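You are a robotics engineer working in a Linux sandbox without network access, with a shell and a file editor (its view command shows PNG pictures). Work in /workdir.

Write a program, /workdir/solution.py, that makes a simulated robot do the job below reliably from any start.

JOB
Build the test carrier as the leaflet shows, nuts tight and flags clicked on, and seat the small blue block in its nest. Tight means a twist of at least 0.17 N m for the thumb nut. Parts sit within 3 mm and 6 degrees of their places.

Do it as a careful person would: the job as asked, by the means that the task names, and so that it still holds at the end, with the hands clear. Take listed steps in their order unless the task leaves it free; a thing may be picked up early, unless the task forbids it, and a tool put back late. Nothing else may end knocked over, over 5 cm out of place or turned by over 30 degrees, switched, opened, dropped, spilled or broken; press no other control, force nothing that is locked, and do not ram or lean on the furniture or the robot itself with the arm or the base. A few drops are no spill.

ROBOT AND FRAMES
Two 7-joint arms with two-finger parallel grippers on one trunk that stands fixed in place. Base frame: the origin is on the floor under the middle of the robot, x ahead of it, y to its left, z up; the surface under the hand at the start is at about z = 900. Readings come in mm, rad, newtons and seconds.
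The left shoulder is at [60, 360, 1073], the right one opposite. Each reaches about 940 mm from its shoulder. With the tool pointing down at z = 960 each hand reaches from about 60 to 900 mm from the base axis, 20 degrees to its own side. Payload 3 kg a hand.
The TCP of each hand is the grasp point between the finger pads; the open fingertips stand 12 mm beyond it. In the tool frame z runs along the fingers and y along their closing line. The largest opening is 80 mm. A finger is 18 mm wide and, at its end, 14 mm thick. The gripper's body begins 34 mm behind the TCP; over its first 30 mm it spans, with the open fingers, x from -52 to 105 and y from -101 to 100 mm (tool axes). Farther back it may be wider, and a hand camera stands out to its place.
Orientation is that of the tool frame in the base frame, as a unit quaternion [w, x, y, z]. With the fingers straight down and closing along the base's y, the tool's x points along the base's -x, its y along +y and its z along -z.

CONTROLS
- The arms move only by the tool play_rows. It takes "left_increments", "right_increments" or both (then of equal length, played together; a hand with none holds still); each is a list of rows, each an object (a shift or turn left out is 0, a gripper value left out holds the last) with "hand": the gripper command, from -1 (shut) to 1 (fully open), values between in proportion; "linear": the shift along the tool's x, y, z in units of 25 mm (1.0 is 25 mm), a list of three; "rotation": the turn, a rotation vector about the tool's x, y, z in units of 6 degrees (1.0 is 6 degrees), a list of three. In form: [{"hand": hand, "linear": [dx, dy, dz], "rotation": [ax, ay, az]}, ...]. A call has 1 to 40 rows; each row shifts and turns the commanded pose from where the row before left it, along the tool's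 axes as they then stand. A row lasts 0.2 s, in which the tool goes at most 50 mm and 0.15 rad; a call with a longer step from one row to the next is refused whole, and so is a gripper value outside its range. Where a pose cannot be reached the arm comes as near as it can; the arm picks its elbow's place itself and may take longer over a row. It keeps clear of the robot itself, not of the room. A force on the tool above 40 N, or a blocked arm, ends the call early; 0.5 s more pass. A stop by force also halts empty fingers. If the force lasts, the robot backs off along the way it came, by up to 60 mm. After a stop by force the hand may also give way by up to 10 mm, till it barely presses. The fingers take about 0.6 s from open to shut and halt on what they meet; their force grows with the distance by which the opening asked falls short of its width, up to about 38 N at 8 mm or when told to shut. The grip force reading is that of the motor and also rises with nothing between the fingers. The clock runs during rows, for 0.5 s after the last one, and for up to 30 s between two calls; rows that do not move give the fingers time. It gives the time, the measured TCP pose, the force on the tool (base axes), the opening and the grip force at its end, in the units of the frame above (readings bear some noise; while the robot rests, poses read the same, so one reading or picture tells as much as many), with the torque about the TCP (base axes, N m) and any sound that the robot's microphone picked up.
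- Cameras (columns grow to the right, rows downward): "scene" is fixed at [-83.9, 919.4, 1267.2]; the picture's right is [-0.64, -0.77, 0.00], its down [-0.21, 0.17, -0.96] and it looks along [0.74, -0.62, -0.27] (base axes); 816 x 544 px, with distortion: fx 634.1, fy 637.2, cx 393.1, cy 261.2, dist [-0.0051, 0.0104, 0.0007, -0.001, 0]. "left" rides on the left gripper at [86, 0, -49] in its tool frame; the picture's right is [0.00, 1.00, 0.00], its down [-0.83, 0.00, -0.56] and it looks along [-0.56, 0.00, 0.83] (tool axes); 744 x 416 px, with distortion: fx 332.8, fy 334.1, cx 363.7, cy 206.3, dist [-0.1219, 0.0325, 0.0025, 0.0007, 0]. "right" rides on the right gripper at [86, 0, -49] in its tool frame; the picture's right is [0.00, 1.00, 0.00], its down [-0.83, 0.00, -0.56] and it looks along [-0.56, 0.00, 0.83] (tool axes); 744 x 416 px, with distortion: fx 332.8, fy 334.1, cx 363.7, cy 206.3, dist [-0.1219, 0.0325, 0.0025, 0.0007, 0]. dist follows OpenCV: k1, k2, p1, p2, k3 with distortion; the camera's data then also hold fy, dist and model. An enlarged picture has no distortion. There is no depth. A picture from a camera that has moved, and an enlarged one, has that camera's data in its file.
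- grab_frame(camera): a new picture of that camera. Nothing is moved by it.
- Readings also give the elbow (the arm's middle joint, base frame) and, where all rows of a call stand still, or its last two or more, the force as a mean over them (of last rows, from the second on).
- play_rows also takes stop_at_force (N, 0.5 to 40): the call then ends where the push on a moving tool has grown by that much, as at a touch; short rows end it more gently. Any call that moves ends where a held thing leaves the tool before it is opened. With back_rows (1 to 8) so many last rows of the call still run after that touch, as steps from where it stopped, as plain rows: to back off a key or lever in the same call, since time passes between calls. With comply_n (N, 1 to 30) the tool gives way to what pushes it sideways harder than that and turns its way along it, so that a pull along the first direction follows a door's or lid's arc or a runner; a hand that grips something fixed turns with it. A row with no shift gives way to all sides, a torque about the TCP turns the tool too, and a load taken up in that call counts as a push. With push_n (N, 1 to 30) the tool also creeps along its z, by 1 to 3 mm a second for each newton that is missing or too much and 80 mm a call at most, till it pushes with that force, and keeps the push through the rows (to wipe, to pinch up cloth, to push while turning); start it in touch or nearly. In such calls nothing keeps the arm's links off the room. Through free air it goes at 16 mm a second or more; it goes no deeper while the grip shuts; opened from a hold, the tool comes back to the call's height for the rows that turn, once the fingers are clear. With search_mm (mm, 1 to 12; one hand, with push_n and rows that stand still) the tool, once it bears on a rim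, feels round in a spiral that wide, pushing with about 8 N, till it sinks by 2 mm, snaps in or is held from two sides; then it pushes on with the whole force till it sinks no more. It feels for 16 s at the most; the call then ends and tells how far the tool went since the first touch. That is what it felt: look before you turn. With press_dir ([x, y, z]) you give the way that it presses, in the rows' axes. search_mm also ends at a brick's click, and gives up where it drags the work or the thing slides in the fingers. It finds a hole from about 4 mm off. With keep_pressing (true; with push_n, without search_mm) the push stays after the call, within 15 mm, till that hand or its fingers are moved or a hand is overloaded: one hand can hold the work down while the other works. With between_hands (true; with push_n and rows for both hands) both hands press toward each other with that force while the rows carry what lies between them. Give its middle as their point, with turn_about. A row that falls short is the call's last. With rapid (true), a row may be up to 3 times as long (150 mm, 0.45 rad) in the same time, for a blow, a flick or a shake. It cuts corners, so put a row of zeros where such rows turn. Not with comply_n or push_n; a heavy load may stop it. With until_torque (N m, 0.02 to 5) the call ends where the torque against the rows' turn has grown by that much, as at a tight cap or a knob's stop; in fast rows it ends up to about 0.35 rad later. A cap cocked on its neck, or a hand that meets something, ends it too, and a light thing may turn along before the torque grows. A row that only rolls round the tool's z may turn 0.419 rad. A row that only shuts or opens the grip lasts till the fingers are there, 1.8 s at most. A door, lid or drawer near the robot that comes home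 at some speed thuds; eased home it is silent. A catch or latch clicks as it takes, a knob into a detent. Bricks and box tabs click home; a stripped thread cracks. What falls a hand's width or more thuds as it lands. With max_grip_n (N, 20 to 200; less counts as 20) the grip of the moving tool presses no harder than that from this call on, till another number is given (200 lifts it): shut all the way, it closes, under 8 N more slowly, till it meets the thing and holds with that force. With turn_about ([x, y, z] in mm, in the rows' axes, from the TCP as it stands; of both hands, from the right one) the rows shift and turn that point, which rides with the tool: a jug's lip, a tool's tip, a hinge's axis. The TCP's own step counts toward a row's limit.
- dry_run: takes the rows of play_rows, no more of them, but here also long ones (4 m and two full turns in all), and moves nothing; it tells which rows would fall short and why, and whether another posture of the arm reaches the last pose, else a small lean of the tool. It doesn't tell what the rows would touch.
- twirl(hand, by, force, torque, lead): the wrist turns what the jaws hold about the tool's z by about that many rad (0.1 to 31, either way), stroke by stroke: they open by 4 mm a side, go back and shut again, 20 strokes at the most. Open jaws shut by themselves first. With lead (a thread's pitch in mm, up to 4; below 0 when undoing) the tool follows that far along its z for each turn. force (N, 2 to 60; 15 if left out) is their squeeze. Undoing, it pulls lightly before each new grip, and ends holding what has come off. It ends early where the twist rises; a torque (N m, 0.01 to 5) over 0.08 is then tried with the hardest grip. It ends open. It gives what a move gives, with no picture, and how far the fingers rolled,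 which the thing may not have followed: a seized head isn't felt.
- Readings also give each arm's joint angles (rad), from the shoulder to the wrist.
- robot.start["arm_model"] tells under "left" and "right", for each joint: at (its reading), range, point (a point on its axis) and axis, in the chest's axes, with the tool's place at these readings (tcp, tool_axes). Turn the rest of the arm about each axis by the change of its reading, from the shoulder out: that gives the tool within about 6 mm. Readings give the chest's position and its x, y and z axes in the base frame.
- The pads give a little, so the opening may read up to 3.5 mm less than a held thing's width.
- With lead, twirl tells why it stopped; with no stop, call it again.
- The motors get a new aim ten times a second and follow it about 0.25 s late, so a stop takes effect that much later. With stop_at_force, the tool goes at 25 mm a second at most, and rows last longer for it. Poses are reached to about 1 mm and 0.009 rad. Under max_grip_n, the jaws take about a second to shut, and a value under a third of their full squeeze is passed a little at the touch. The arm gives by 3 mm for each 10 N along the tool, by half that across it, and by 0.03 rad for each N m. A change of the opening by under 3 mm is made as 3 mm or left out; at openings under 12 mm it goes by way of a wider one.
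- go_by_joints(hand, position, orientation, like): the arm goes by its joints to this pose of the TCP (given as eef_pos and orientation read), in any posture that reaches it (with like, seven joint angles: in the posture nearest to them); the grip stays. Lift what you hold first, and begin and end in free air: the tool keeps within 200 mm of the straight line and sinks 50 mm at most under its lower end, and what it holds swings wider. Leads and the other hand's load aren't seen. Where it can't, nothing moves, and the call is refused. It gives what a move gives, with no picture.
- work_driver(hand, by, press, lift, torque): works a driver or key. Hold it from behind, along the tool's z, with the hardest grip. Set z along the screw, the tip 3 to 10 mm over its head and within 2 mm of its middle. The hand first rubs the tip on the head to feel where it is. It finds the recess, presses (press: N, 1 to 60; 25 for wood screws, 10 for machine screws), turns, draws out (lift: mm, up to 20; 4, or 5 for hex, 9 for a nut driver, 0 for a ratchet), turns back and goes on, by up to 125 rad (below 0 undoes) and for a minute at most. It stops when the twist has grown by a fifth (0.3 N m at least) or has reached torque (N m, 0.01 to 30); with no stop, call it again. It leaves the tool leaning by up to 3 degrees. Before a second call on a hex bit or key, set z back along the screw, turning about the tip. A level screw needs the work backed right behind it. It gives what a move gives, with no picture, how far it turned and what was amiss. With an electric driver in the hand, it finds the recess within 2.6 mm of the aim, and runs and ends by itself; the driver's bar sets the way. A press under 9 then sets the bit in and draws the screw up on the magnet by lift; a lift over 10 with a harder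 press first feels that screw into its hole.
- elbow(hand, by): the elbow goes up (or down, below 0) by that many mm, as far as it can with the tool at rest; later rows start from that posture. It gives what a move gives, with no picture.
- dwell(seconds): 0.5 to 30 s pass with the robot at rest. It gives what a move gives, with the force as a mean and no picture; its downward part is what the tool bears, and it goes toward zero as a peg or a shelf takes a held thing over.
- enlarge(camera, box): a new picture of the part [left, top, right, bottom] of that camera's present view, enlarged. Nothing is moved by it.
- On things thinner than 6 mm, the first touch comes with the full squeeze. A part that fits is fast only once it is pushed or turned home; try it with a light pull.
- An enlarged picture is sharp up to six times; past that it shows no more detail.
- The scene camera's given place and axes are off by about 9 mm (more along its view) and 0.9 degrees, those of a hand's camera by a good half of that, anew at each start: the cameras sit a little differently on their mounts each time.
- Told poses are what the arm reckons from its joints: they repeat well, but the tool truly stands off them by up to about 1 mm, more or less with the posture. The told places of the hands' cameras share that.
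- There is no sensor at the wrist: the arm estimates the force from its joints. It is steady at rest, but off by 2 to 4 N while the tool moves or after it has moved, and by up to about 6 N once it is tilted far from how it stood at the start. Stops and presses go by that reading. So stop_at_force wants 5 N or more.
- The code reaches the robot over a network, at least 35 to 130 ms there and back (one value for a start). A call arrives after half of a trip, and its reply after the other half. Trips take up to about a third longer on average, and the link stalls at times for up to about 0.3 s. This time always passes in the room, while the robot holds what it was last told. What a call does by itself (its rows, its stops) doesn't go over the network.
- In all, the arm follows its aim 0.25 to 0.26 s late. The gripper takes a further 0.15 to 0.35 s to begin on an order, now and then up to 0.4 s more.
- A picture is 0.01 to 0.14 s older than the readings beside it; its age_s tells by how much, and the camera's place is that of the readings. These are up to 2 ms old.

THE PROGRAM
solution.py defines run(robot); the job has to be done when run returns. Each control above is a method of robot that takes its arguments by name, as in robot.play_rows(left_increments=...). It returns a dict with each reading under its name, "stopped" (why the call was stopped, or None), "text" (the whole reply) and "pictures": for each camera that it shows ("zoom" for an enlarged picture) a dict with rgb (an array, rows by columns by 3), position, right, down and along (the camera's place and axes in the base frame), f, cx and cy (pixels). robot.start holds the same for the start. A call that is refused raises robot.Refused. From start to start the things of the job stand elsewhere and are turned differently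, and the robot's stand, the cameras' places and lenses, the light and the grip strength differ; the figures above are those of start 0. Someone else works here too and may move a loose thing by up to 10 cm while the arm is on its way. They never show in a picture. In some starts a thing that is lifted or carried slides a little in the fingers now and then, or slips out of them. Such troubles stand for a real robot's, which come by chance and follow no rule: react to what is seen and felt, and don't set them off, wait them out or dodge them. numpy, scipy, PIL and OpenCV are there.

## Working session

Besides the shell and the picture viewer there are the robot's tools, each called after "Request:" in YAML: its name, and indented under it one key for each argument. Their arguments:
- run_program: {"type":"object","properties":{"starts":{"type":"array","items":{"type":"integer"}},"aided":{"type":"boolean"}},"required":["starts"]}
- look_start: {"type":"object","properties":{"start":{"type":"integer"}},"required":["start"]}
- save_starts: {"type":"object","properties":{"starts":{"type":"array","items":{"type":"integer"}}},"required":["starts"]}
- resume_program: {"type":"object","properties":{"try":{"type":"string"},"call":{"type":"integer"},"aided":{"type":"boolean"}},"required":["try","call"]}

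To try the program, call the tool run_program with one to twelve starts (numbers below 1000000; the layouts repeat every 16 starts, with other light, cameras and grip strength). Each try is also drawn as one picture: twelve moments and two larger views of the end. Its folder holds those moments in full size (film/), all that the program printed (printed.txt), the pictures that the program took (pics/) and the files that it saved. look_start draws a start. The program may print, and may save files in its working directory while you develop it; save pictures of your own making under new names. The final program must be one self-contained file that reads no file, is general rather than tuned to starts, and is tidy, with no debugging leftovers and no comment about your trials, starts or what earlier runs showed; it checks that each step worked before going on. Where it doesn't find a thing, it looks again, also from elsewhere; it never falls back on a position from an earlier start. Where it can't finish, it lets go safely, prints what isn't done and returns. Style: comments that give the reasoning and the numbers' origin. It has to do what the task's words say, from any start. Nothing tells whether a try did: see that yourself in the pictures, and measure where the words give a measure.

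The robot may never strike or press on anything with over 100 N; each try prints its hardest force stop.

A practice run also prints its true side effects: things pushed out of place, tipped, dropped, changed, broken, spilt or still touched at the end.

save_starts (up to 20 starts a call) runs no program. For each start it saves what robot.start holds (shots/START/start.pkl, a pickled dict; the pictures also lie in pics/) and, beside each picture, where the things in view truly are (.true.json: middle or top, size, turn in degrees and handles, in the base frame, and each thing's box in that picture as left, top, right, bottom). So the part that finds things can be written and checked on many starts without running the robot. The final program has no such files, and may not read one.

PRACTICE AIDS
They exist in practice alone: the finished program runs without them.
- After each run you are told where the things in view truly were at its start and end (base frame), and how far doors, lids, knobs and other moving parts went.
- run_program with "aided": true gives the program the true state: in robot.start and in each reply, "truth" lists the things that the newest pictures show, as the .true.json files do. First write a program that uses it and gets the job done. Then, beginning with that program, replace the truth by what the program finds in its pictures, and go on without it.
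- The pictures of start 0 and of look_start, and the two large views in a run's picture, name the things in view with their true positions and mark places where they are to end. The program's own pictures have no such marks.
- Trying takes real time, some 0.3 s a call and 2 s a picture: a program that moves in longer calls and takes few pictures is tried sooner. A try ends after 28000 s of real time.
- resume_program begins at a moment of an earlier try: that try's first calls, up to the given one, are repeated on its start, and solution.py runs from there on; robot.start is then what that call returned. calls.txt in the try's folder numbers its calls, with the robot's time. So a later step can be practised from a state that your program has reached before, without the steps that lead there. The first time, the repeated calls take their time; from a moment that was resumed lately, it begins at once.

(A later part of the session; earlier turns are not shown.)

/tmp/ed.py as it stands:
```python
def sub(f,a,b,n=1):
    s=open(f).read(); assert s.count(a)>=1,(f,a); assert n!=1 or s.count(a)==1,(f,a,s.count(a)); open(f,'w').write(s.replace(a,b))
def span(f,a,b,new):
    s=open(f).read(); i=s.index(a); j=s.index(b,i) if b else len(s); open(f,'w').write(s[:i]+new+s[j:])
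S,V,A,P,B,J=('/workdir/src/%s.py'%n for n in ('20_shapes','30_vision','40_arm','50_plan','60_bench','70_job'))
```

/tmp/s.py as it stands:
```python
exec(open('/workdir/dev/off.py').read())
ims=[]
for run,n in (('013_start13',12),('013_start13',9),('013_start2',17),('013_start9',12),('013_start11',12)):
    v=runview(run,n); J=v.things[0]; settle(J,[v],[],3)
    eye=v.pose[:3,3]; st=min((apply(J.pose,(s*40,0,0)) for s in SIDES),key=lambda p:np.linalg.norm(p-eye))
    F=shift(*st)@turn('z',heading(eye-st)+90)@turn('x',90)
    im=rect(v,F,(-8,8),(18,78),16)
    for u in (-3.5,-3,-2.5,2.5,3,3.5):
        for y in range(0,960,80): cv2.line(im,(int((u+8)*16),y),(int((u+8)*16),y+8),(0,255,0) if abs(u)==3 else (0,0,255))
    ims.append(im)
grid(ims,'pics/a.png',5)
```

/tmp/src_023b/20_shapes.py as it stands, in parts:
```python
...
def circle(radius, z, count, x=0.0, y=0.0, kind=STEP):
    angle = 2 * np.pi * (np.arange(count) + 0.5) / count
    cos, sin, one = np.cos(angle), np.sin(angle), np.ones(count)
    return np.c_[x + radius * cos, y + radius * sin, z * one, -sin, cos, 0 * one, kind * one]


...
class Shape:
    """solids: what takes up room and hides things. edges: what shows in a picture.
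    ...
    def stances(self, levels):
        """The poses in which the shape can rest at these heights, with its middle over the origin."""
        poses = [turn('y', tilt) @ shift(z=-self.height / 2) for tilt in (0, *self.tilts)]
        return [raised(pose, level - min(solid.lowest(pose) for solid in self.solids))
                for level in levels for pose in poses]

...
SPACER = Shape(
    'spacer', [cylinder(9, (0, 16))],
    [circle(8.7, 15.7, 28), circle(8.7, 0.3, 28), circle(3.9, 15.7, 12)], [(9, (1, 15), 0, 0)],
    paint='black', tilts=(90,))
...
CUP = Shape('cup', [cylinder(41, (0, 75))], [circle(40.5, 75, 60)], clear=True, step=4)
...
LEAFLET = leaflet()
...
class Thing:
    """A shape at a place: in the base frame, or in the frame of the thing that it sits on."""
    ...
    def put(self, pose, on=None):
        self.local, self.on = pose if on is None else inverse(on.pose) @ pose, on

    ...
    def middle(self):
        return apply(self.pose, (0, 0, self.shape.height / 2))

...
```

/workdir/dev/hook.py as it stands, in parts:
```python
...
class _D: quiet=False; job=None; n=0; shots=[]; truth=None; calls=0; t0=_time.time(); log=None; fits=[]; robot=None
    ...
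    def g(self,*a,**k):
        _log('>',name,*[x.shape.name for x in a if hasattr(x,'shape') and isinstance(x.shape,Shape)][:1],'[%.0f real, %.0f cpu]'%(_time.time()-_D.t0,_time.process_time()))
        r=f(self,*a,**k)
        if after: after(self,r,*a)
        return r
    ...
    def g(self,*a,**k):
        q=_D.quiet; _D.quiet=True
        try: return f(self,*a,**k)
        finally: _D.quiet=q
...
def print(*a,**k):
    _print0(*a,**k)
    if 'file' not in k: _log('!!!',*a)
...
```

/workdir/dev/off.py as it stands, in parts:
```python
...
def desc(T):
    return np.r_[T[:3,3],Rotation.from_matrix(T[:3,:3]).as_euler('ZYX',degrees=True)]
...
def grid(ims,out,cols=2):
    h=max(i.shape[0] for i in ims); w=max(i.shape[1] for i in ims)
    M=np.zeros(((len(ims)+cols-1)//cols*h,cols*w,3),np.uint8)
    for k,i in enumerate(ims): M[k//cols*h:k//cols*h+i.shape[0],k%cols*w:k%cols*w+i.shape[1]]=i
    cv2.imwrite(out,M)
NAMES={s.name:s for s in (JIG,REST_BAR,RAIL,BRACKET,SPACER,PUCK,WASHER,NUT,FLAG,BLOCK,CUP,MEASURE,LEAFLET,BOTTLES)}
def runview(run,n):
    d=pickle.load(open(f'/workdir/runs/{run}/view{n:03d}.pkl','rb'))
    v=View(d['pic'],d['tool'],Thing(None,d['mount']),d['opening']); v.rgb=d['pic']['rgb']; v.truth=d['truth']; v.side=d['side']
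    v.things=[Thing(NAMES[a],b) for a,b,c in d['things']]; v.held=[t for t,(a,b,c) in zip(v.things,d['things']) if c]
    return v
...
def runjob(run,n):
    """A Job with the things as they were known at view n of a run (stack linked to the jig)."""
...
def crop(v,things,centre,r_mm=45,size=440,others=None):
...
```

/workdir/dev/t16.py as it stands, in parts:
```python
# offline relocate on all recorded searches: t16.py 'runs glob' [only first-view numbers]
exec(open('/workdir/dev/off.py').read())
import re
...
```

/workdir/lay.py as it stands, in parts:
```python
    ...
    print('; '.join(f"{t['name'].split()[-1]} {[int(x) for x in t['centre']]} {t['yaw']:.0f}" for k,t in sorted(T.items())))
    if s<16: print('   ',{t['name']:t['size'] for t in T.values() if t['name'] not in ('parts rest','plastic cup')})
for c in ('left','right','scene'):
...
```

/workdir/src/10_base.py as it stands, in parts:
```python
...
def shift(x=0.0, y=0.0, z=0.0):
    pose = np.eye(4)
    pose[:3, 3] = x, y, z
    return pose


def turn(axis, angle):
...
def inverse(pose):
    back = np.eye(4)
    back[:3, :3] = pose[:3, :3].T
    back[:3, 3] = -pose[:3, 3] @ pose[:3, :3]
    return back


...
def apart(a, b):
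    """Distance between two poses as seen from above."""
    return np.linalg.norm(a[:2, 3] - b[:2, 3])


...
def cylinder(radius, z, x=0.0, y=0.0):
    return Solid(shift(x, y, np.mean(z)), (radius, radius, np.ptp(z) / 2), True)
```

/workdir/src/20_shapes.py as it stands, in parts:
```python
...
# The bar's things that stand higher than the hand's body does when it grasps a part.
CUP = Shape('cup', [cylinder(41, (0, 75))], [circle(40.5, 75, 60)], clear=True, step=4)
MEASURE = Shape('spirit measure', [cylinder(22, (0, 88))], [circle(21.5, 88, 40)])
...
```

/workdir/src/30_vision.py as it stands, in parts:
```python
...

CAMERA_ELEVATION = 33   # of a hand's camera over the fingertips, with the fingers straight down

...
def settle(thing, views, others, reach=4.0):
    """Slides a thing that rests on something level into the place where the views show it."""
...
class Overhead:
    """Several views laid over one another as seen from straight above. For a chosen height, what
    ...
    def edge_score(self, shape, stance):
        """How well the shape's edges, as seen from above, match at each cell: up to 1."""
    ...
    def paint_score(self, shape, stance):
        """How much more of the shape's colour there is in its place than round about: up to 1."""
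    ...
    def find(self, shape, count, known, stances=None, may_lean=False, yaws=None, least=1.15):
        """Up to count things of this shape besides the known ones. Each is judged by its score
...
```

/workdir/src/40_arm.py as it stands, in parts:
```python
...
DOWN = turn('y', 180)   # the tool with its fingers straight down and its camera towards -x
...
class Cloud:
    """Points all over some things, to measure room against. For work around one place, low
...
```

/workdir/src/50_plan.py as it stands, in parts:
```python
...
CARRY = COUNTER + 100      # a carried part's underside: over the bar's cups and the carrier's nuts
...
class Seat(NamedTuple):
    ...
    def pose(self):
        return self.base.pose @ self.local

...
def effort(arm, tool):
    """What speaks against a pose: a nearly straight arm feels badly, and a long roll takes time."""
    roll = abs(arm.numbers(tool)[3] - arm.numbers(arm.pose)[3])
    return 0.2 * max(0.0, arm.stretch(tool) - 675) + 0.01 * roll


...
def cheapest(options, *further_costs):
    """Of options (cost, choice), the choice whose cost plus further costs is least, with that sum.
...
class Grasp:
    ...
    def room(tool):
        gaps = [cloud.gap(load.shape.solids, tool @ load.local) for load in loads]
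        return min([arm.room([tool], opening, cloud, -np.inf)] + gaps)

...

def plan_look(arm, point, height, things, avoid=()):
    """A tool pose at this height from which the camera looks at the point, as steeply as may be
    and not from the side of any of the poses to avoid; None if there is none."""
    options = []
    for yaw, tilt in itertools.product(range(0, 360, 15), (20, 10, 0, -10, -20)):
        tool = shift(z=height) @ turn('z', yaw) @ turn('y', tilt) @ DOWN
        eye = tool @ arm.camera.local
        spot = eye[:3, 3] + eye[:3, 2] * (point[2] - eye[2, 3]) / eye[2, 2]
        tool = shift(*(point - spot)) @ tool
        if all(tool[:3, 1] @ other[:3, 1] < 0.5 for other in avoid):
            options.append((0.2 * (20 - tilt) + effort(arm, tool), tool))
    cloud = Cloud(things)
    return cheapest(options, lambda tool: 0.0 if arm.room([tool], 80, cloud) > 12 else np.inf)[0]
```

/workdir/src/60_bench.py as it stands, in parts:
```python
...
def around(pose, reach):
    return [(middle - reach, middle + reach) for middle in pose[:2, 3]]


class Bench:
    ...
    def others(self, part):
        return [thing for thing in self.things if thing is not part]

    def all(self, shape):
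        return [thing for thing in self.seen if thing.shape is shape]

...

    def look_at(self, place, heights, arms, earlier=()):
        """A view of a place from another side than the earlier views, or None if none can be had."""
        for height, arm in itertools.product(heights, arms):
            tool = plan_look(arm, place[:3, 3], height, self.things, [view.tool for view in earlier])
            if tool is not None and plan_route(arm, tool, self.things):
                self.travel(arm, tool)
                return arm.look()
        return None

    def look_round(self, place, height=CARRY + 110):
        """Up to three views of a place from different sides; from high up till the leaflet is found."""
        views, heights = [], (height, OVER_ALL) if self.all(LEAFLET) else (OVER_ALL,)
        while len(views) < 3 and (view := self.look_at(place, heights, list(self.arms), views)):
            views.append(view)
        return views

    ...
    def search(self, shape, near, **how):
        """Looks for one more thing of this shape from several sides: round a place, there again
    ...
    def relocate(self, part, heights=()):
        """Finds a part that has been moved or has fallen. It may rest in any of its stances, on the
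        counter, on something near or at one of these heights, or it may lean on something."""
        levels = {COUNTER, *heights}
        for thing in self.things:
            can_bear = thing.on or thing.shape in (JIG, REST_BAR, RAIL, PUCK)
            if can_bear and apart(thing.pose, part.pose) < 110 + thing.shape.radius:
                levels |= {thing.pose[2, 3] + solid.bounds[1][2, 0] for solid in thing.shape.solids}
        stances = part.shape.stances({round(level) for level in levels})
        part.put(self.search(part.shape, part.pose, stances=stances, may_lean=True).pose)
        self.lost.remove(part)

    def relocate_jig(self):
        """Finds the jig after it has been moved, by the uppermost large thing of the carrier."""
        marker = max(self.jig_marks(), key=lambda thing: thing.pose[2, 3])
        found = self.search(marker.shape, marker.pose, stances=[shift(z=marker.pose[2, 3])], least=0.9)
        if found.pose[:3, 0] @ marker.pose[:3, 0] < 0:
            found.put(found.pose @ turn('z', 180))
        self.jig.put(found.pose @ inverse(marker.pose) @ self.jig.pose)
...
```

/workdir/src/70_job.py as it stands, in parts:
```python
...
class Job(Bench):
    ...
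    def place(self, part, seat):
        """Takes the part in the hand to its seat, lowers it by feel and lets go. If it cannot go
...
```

```bash
cd /workdir; export OMP_NUM_THREADS=1 OPENBLAS_NUM_THREADS=1; cat > /tmp/sp1.py <<'EOF'
exec(open('/workdir/dev/off.py').read())
run='023_start73'; ims=[]
for ns,c in (((46,47,48),(432.3,-178.2)),((51,52,53),(432.7,-176.6))):
    vs=[runview(run,n) for n in ns]
    print([t for t in vs[0].truth if t['name']=='spacer'])
    ts=[]
    for yaw in (75,165):
        t=Thing(SPACER,shift(c[0]+2.3,c[1]+7.7,0)@turn('z',yaw)@SPACER.stances([900])[1]); m=settle(t,vs,[]); ts.append(t)
        oh=Overhead(vs,*around(t.pose,60),[]); st=turn('z',yaw)@SPACER.stances([900])[1]
        print(yaw,m,t.middle(),desc(t.pose),oh.edge_score(SPACER,st).max(),oh.paint_score(SPACER,st).max())
    ims+=[crop(v,[],ts[0].middle(),25,330) for v in vs]+[crop(v,ts,ts[0].middle(),25,330) for v in vs]
vs=[runview(run,n) for n in (49,50,54,55)]
ims+=[crop(v,[],ts[0].middle(),25,330) for v in vs]; v=runview(run,56); ims+=[crop(v,[],v.held[0].middle(),25,330)]
grid(ims,'/tmp/a.png',6)
EOF
python /tmp/sp1.py
```

```text
[{'name': 'spacer', 'centre': [617.0, -235.0, 908.0], 'size': [18.0, 17.0, 16.0], 'yaw': -54.0, 'tilt': 0, 'foot_top_z': [900.0, 916.0]}, {'name': 'spacer', 'centre': [434.0, -170.0, 909.0], 'size': [18.0, 17.0, 16.0], 'yaw': 75.0, 'tilt': 90, 'foot_top_z': [897.0, 920.0]}]
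75 0.6190476190476191 [ 434.4  -170.52  909.  ] [ 432.25 -178.22  909.     74.46   90.      0.  ] 0.83056134 0.999554
165 0.7569060773480663 [ 434.68 -169.45  909.  ] [ 442.37 -171.65  909.    164.04   90.      0.  ] 0.5985557 0.9995707
[{'name': 'spacer', 'centre': [617.0, -235.0, 908.0], 'size': [18.0, 17.0, 16.0], 'yaw': -54.0, 'tilt': 0, 'foot_top_z': [900.0, 916.0]}, {'name': 'spacer', 'centre': [434.0, -170.0, 909.0], 'size': [18.0, 17.0, 16.0], 'yaw': 75.0, 'tilt': 90, 'foot_top_z': [897.0, 920.0]}]
75 0.5513513513513514 [ 434.71 -168.86  909.  ] [ 432.72 -176.6   909.     75.58   90.      0.  ] 0.8556123 0.99981606
165 0.7754010695187166 [ 434.2  -169.92  909.  ] [ 441.93 -171.96  909.    165.26   90.      0.  ] 0.6302045 0.9992089<sys>:0: UserWarning: Gimbal lock detected. Setting third angle to zero since it is not possible to uniquely determine all angles.
```

View /tmp/a.png

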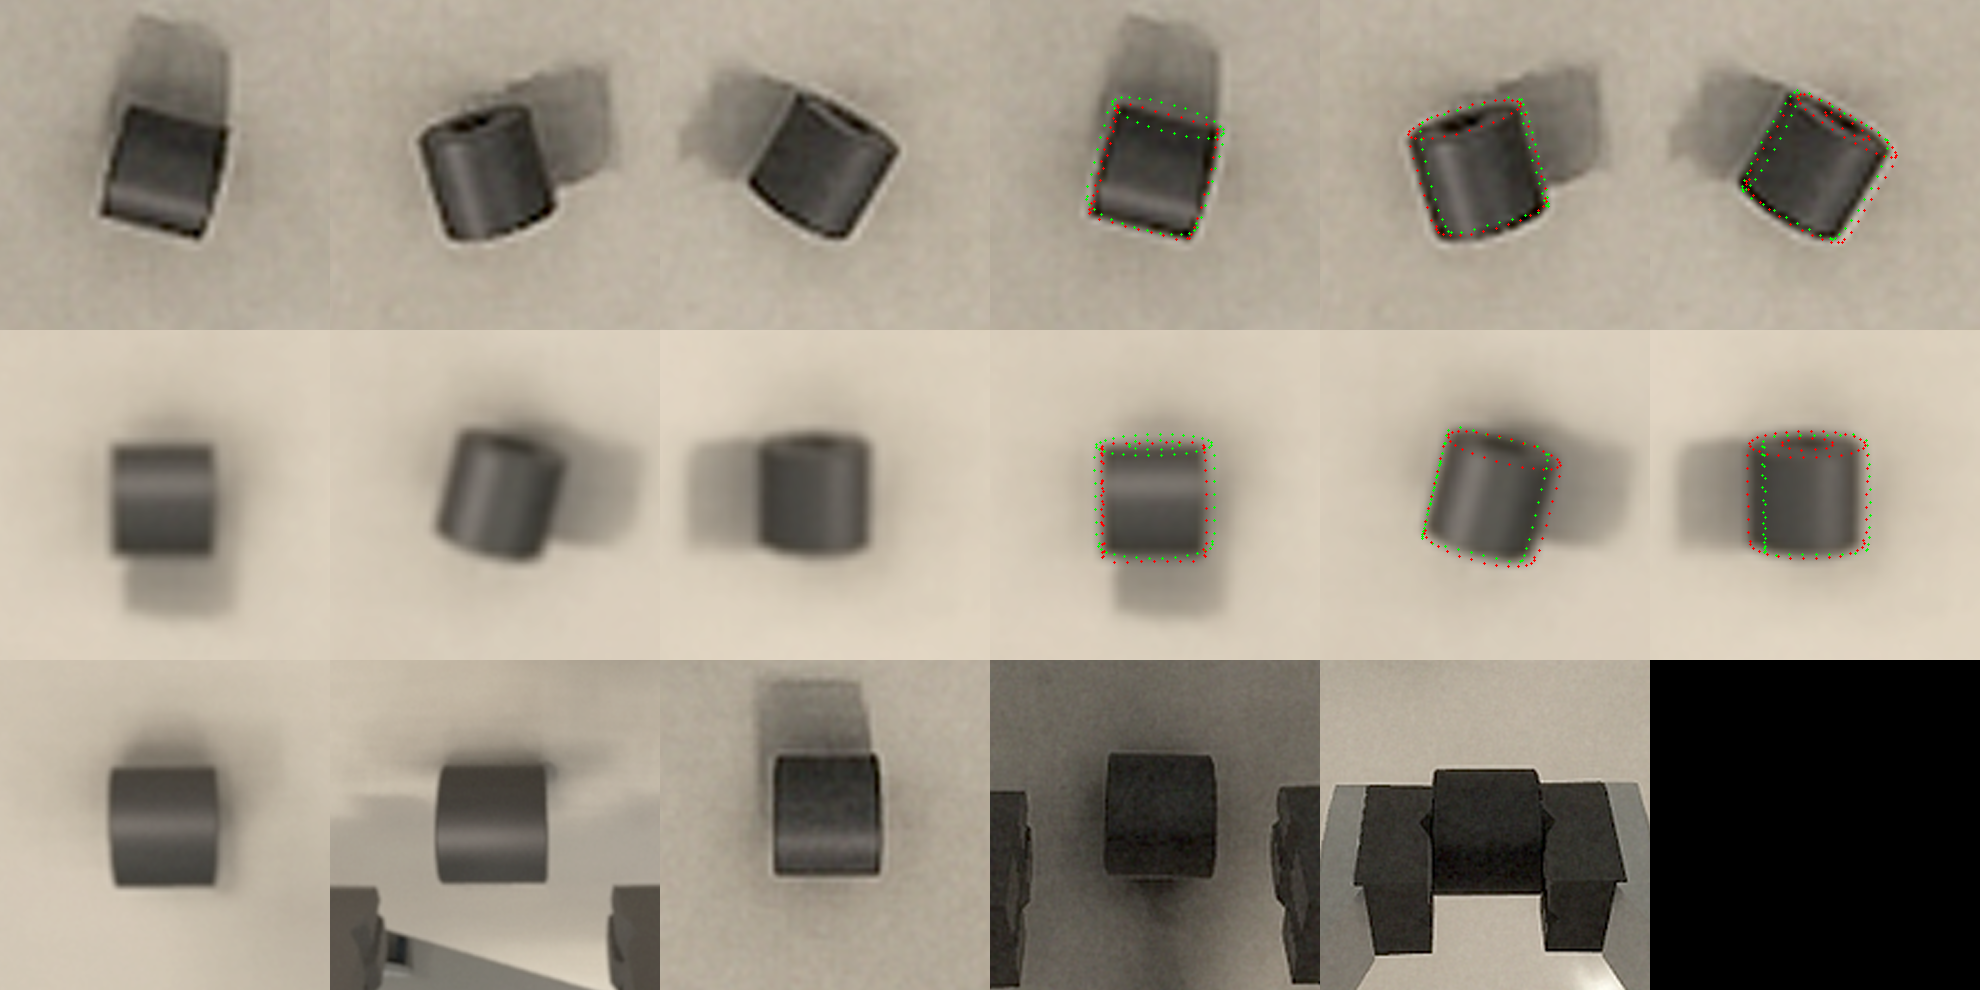

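```bash
cd /workdir; export OMP_NUM_THREADS=1 OPENBLAS_NUM_THREADS=1; cat dev/t16.py; cat > /tmp/sp2.py <<'EOF'
exec(open('/workdir/dev/off.py').read())
import re,warnings; warnings.simplefilter('ignore')
ims=[]
for f in sorted(glob.glob('/workdir/runs/02*/log.txt')):
    run=f.split('/')[3]; looks=[]
    for l in open(f):
        m=re.search(r'look (\d+)',l)
        if m: looks.append(int(m[1]))
        if l.strip().startswith('found'):
            name=l.split('[')[0].strip()[6:]; d=np.array(l.split('[')[1].split(']')[0].split(),float)
            T=shift(*d[:3]); T[:3,:3]=Rotation.from_euler('ZYX',d[3:],degrees=True).as_matrix()
            if abs(T[2,2])>0.5 or name=='washer': continue
            if not os.path.exists(f'/workdir/runs/{run}/view{looks[-3]:03d}.pkl'): continue
            vs=[runview(run,n) for n in looks[-3:]]; t0=Thing(NAMES[name],T); mid=shift(*t0.middle()); others=[o for o in vs[-1].things if apart(o.pose,T)>14 or o.shape is not t0.shape]
            ms=[];ts=[]
            for a in (0,90,180,270):
                t=Thing(t0.shape,mid@turn('z',a)@inverse(mid)@T); ms.append(settle(t,vs,others)); ts.append(t)
            print(len(ims)//3,run,looks[-3],name,np.round(ms,2))
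            ims+=[crop(v,[ts[int(np.argmax(ms))]],t0.middle(),22,160) for v in vs]
grid(ims,'/tmp/a.png',12)
EOF
python /tmp/sp2.py
```

```text
# offline relocate on all recorded searches: t16.py 'runs glob' [only first-view numbers]
exec(open('/workdir/dev/off.py').read())
import re
NM={'bracket':'belt bracket','puck':'carrier puck','spacer':'spacer','washer':'washer','block':'small block','thumb nut':'thumb nut','flag':'sensor flag'}
def offline_relocate(run,n,name):
    job,v=runjob(run,n); vs=[runview(run,k) for k in range(n,n+3)]
    for w in vs: w.camera=v.camera if w.side==v.side else w.camera
    e=v.pose; near=e[:3,3]+e[:3,2]*(900-e[2,3])/e[2,2]
    part=Thing(NAMES[name],shift(*near)); job.seen.append(part); job.lost.append(part); calls=[]
    def lr(place,h):
        calls.append(place); return vs if len(calls)<=1 else []
    job.look_round=lr; before={t:t.pose for t in job.things}; t0=time.time(); got=[]
    f0=Overhead.find
    def f(self,shape,count,known,**k):
        r=f0(self,shape,count,known,**k); got.extend(r); return r
    Overhead.find=lambda self,shape,count,known,stances=None,**k:(f if k.get('may_lean') else f0)(self,shape,count,known,stances=stances,**k)
    try: job.relocate(part,(953,) if name=='block' else ())
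    except Trouble as e: pass
    Overhead.find=f0
    tr=[t for w in vs for t in (w.truth or []) if t['name']==NM[name] and not any(np.linalg.norm(u.middle()-t['centre'])<5 for u in before if u.shape is part.shape)]
    s='NOTHING'
    if got:
        part.put(got[0].pose); s='at %s tilt %.0f'%(part.middle().round(),np.degrees(np.arccos(np.clip(part.pose[2,2],-1,1))))
        if tr: s+=' err %s'%(part.middle()-tr[0]['centre']).round(1)
    print(run,n,name,s,'| true',tr and (tr[0]['centre'],tr[0]['tilt'],round(np.hypot(*(tr[0]['centre']-near)[:2]))),'%.0fs'%(time.time()-t0),[(t.shape.name,desc(t.pose)[:4].round()) for t in before if apart(t.pose,before[t])>4],flush=True)
    return [crop(w,[part],part.middle(),50,others=job.things) for w in vs]
if __name__=='__main__':
    ims=[]
    for f in sorted(glob.glob('runs/%s/log.txt'%sys.argv[1])):
        L=open(f).read().split('\n'); last=None; k=0
        for i,l in enumerate(L):
            if m:=re.match(r'> relocate ([a-z ]+) \[',l):
                ns=[int(q[1]) for x in L[i:i+14] if (q:=re.search(r'look (\d+)',x))][:3]
                k=k+1 if m[1]==last else 0; last=m[1]
                if len(ns)==3 and (str(ns[0]) in sys.argv[2:] if sys.argv[2:] else k<1): ims+=offline_relocate(f.split('/')[1],ns[0],m[1])
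    if sys.argv[2:]: grid(ims,'/tmp/g.png',3)
0 022_start34 60 thumb nut [0.63 0.5  0.5  0.41]
1 022_start34 64 thumb nut [0.66 0.5  0.53 0.46]
2 022_start34 69 thumb nut [0.62 0.5  0.53 0.45]
3 022_start34 73 thumb nut [0.64 0.45 0.53 0.45]
4 023_start51 55 thumb nut [0.88 0.43 0.5  0.48]
5 023_start67 44 flag [0.88 0.39 0.8  0.38]
6 023_start67 56 flag [0.89 0.56 0.93 0.51]
7 023_start72 93 flag [0.92 0.42 0.75 0.42]
8 023_start73 15 thumb nut [0.82 0.48 0.45 0.49]
9 023_start73 46 spacer [0.63 0.76 0.64 0.76]
10 023_start73 51 spacer [0.56 0.78 0.53 0.8 ]
11 023_start73 57 spacer [0.67 0.81 0.69 0.88]
12 023_start73 63 spacer [0.71 0.77 0.65 0.76]
13 023_start73 69 spacer [0.69 0.81 0.61 0.83]
14 023_start73 75 spacer [0.72 0.82 0.65 0.84]
15 023_start73 102 flag [0.83 0.48 0.74 0.39]
16 023_start73 114 flag [0.76 0.5  0.62 0.47]
```

View /tmp/a.png

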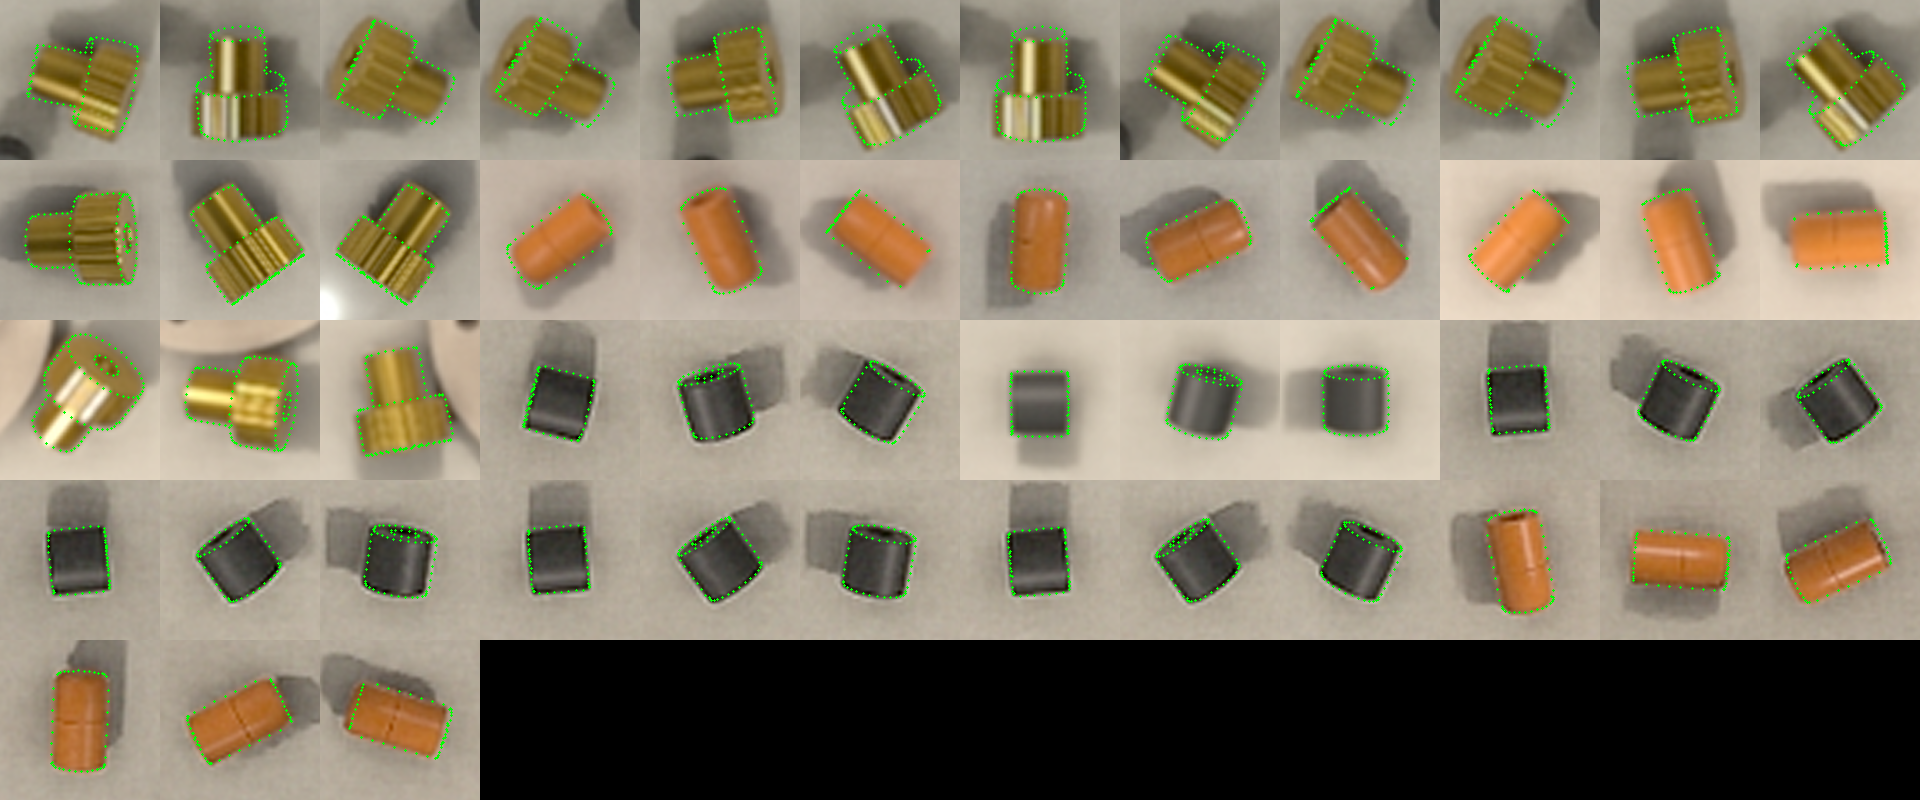

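```bash
cd /workdir; export OMP_NUM_THREADS=1 OPENBLAS_NUM_THREADS=1; cat > /tmp/e3.py <<'EOF'
exec(open('/tmp/ed.py').read())
sub(S,'''CUP = Shape('cup', [cylinder(41, (0, 75))], [circle(40.5, 75, 60)], clear=True, step=4)''',
'''CUP = Shape('cup', [cylinder(radius, (z, z + 25)) for radius, z in ((31, 0), (35.5, 25), (41, 50))],
            [circle(40.5, 75, 60)], clear=True, step=4)''')
span(P,'def plan_look(',None,'''def plan_look(arm, point, height, slant, things, avoid=()):
    """A tool pose at this height from which the camera looks at the point, about so many degrees
    off the vertical and not from the side of any of the poses to avoid; None if there is none."""
    options = []
    for yaw, tilt in itertools.product(range(0, 360, 15), (20, 10, 0, -10, -20)):
        tool = shift(z=height) @ turn('z', yaw) @ turn('y', tilt) @ DOWN
        eye = tool @ arm.camera.local
        spot = eye[:3, 3] + eye[:3, 2] * (point[2] - eye[2, 3]) / eye[2, 2]
        tool = shift(*(point - spot)) @ tool
        if all(tool[:3, 1] @ other[:3, 1] < 0.5 for other in avoid):
            options.append((0.2 * abs(CAMERA_SLANT - tilt - slant) + effort(arm, tool), tool))
    cloud = Cloud(things)
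    return cheapest(options, lambda tool: 0.0 if arm.room([tool], 80, cloud) > 12 else np.inf)[0]
''')
sub(V,'''CAMERA_ELEVATION = 33   # of a hand's camera over the fingertips, with the fingers straight down''','''CAMERA_SLANT = 34   # a hand's camera looks this far off the fingers' direction''')
sub(B,'CAMERA_ELEVATION','CAMERA_SLANT')
sub(B,'def look_at(self, place, heights, arms, earlier=()):','def look_at(self, place, heights, arms, slant=0, earlier=()):')
sub(B,'plan_look(arm, place[:3, 3], height, self.things,','plan_look(arm, place[:3, 3], height, slant, self.things,')
sub(B,'def look_round(self, place, height=CARRY + 110):','def look_round(self, place, height=CARRY + 110, slant=0):')
sub(B,'self.look_at(place, heights, list(self.arms), views))','self.look_at(place, heights, list(self.arms), slant, views))')
sub(B,'''        self.lost.remove(part)

    def relocate_jig''','''        self.lost.remove(part)
        if abs(part.pose[2, 2]) < 0.2:   # from above, a lying spacer looks square and a flag's ends look alike
            middle = shift(*part.middle())
            views = self.look_round(middle, CARRY + 10, 45)
            ways = [Thing(part.shape, middle @ turn('z', yaw) @ inverse(middle) @ part.pose) for yaw in (0, 90, 180, 270)]
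            part.put(max(ways, key=lambda way: settle(way, views, self.others(part))).pose)

    def relocate_jig''')
EOF
python /tmp/e3.py; grep -n "CAMERA_ELEV" -r src dev | head; sed -i 's/def lr(place,h):/def lr(place,h,slant=0):/' dev/t16.py; python dev/t16.py 023_start67 12; cp /tmp/g.png /tmp/g1.png; python dev/t16.py 023_start72 12; python -c "
import cv2,numpy as np
cv2.imwrite('/tmp/a.png',np.vstack([cv2.imread('/tmp/g1.png'),cv2.imread('/tmp/g.png')]))"
```

```text
023_start67 12 thumb nut at [682.  20. 911.] tilt 71 err [-3.6 -3.7  0.5] | true ([686.0, 24.0, 911.0], 72, 123) 13s [('spacer', array([ 755., -119.,  900.,    0.]))]
023_start72 12 thumb nut at [784. 263. 914.] tilt 180 err [-0.4  2.2  0.5] | true ([784.0, 261.0, 913.0], 180, 56) 12s [('cup', array([828., 253., 900.,  -0.]))]
```

View /tmp/a.png

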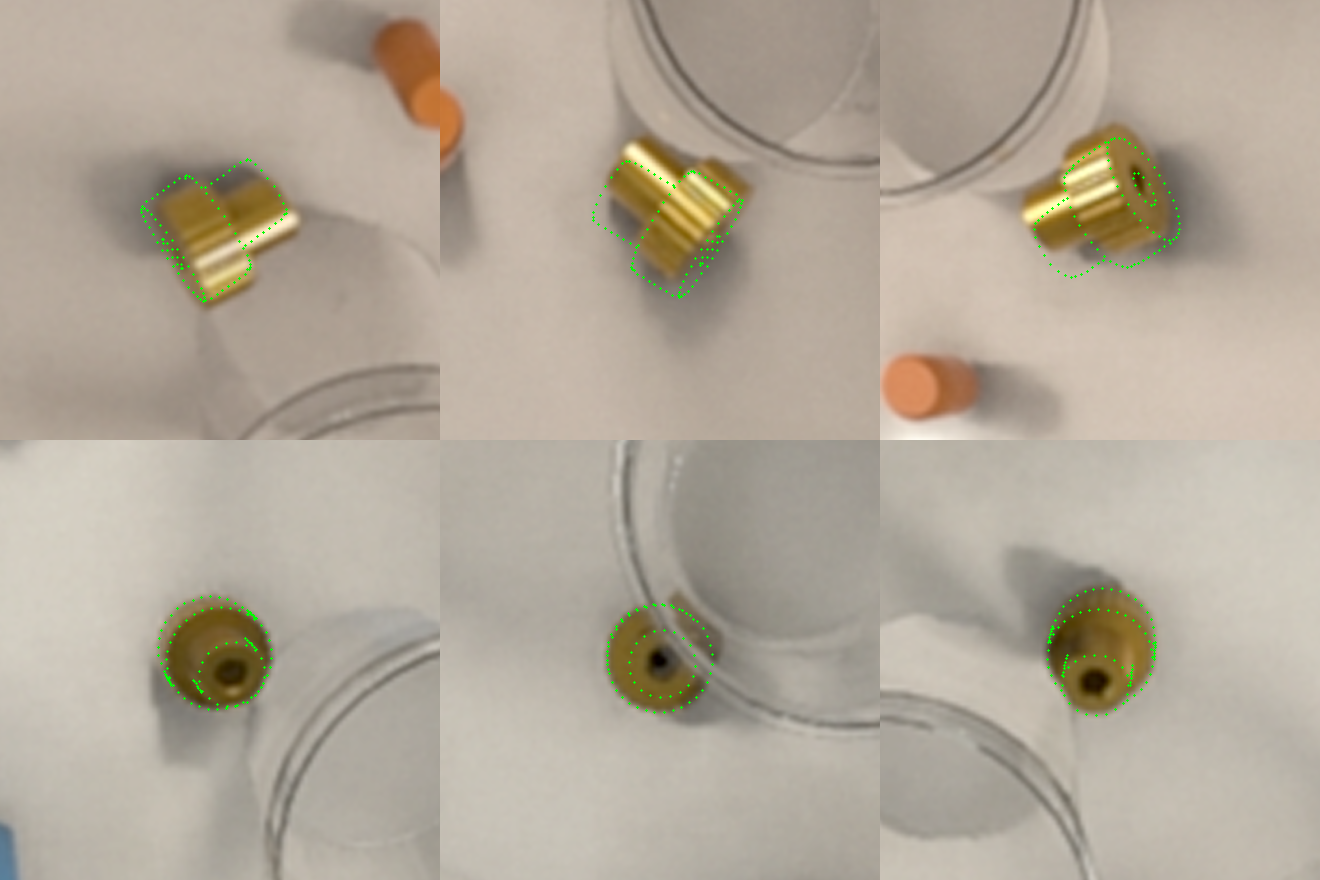

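```bash
cd /workdir; export OMP_NUM_THREADS=1 OPENBLAS_NUM_THREADS=1; cat > /tmp/c1.py <<'EOF'
exec(open('/workdir/dev/off.py').read())
ims=[]
for run in ('023_start67','023_start72'):
    job,v=runjob(run,12); vs=[runview(run,k) for k in range(12,15)]
    print([(t['name'],t['centre'],t['size']) for w in vs[:1] for t in w.truth if t['name'] in('plastic cup','spacer')])
    print([(t.shape.name,t.pose[:3,3]) for t in job.things if t.shape in (CUP,SPACER)])
    e=v.pose; near=shift(*(e[:3,3]+e[:3,2]*(900-e[2,3])/e[2,2]))
    oh=Overhead(vs,*around(near,220),job.all(LEAFLET))
    cups=oh.find(CUP,3,[]); print('found',[(t.pose[:3,3],settle(t,vs,[])) for t in cups])
    old=[t for t in job.all(CUP)]; print('settled',[(settle(t,vs,[]),t.pose[:3,3]) for t in old])
    c=min(cups,key=lambda t:apart(t.pose,near))
    foot=Thing(Shape('f',[cylinder(1,(0,1))],[circle(28,0,60),circle(34.5,37.5,60)],clear=True),c.pose)
    ims+=[crop(w,[c,foot],c.middle(),75,520) for w in vs]
grid(ims,'/tmp/a.png',3)
EOF
python /tmp/c1.py
```

```text
[('spacer', [793.0, -66.0, 908.0], [18.0, 17.0, 16.0]), ('spacer', [755.0, -119.0, 908.0], [18.0, 17.0, 16.0]), ('plastic cup', [712.0, 58.0, 938.0], [82.0, 80.0, 75.0]), ('plastic cup', [700.0, 170.0, 938.0], [82.0, 80.0, 75.0])]
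[('cup', array([710.52,  50.09, 900.  ])), ('cup', array([701.19, 170.43, 900.  ])), ('spacer', array([794.06, -67.34, 900.  ])), ('spacer', array([677.82, -46.64, 900.  ]))]
found [(array([711.34,  57.34, 900.  ]), np.float64(0.9026548672566371))]
settled [(np.float64(0.47058823529411764), array([710.86,  52.95, 900.  ])), (np.float64(1.0), array([700.77, 168.13, 900.  ]))]
[('spacer', [593.0, 365.0, 908.0], [18.0, 17.0, 16.0]), ('spacer', [522.0, 112.0, 908.0], [18.0, 17.0, 16.0]), ('plastic cup', [828.0, 251.0, 938.0], [82.0, 80.0, 75.0]), ('plastic cup', [800.0, 370.0, 938.0], [82.0, 80.0, 75.0])]
[('cup', array([810.41, 251.1 , 900.  ])), ('cup', array([801.18, 370.98, 900.  ])), ('spacer', array([523.34, 113.35, 900.  ])), ('spacer', array([593.34, 366.24, 900.  ]))]
found [(array([827.65, 252.57, 900.  ]), np.float64(0.9615384615384616)), (array([799.87, 371.26, 900.  ]), np.float64(0.869281045751634))]
settled [(np.float64(0.17159763313609466), array([809.88, 251.37, 900.  ])), (np.float64(0.8758169934640523), array([799.87, 371.26, 900.  ]))]
```

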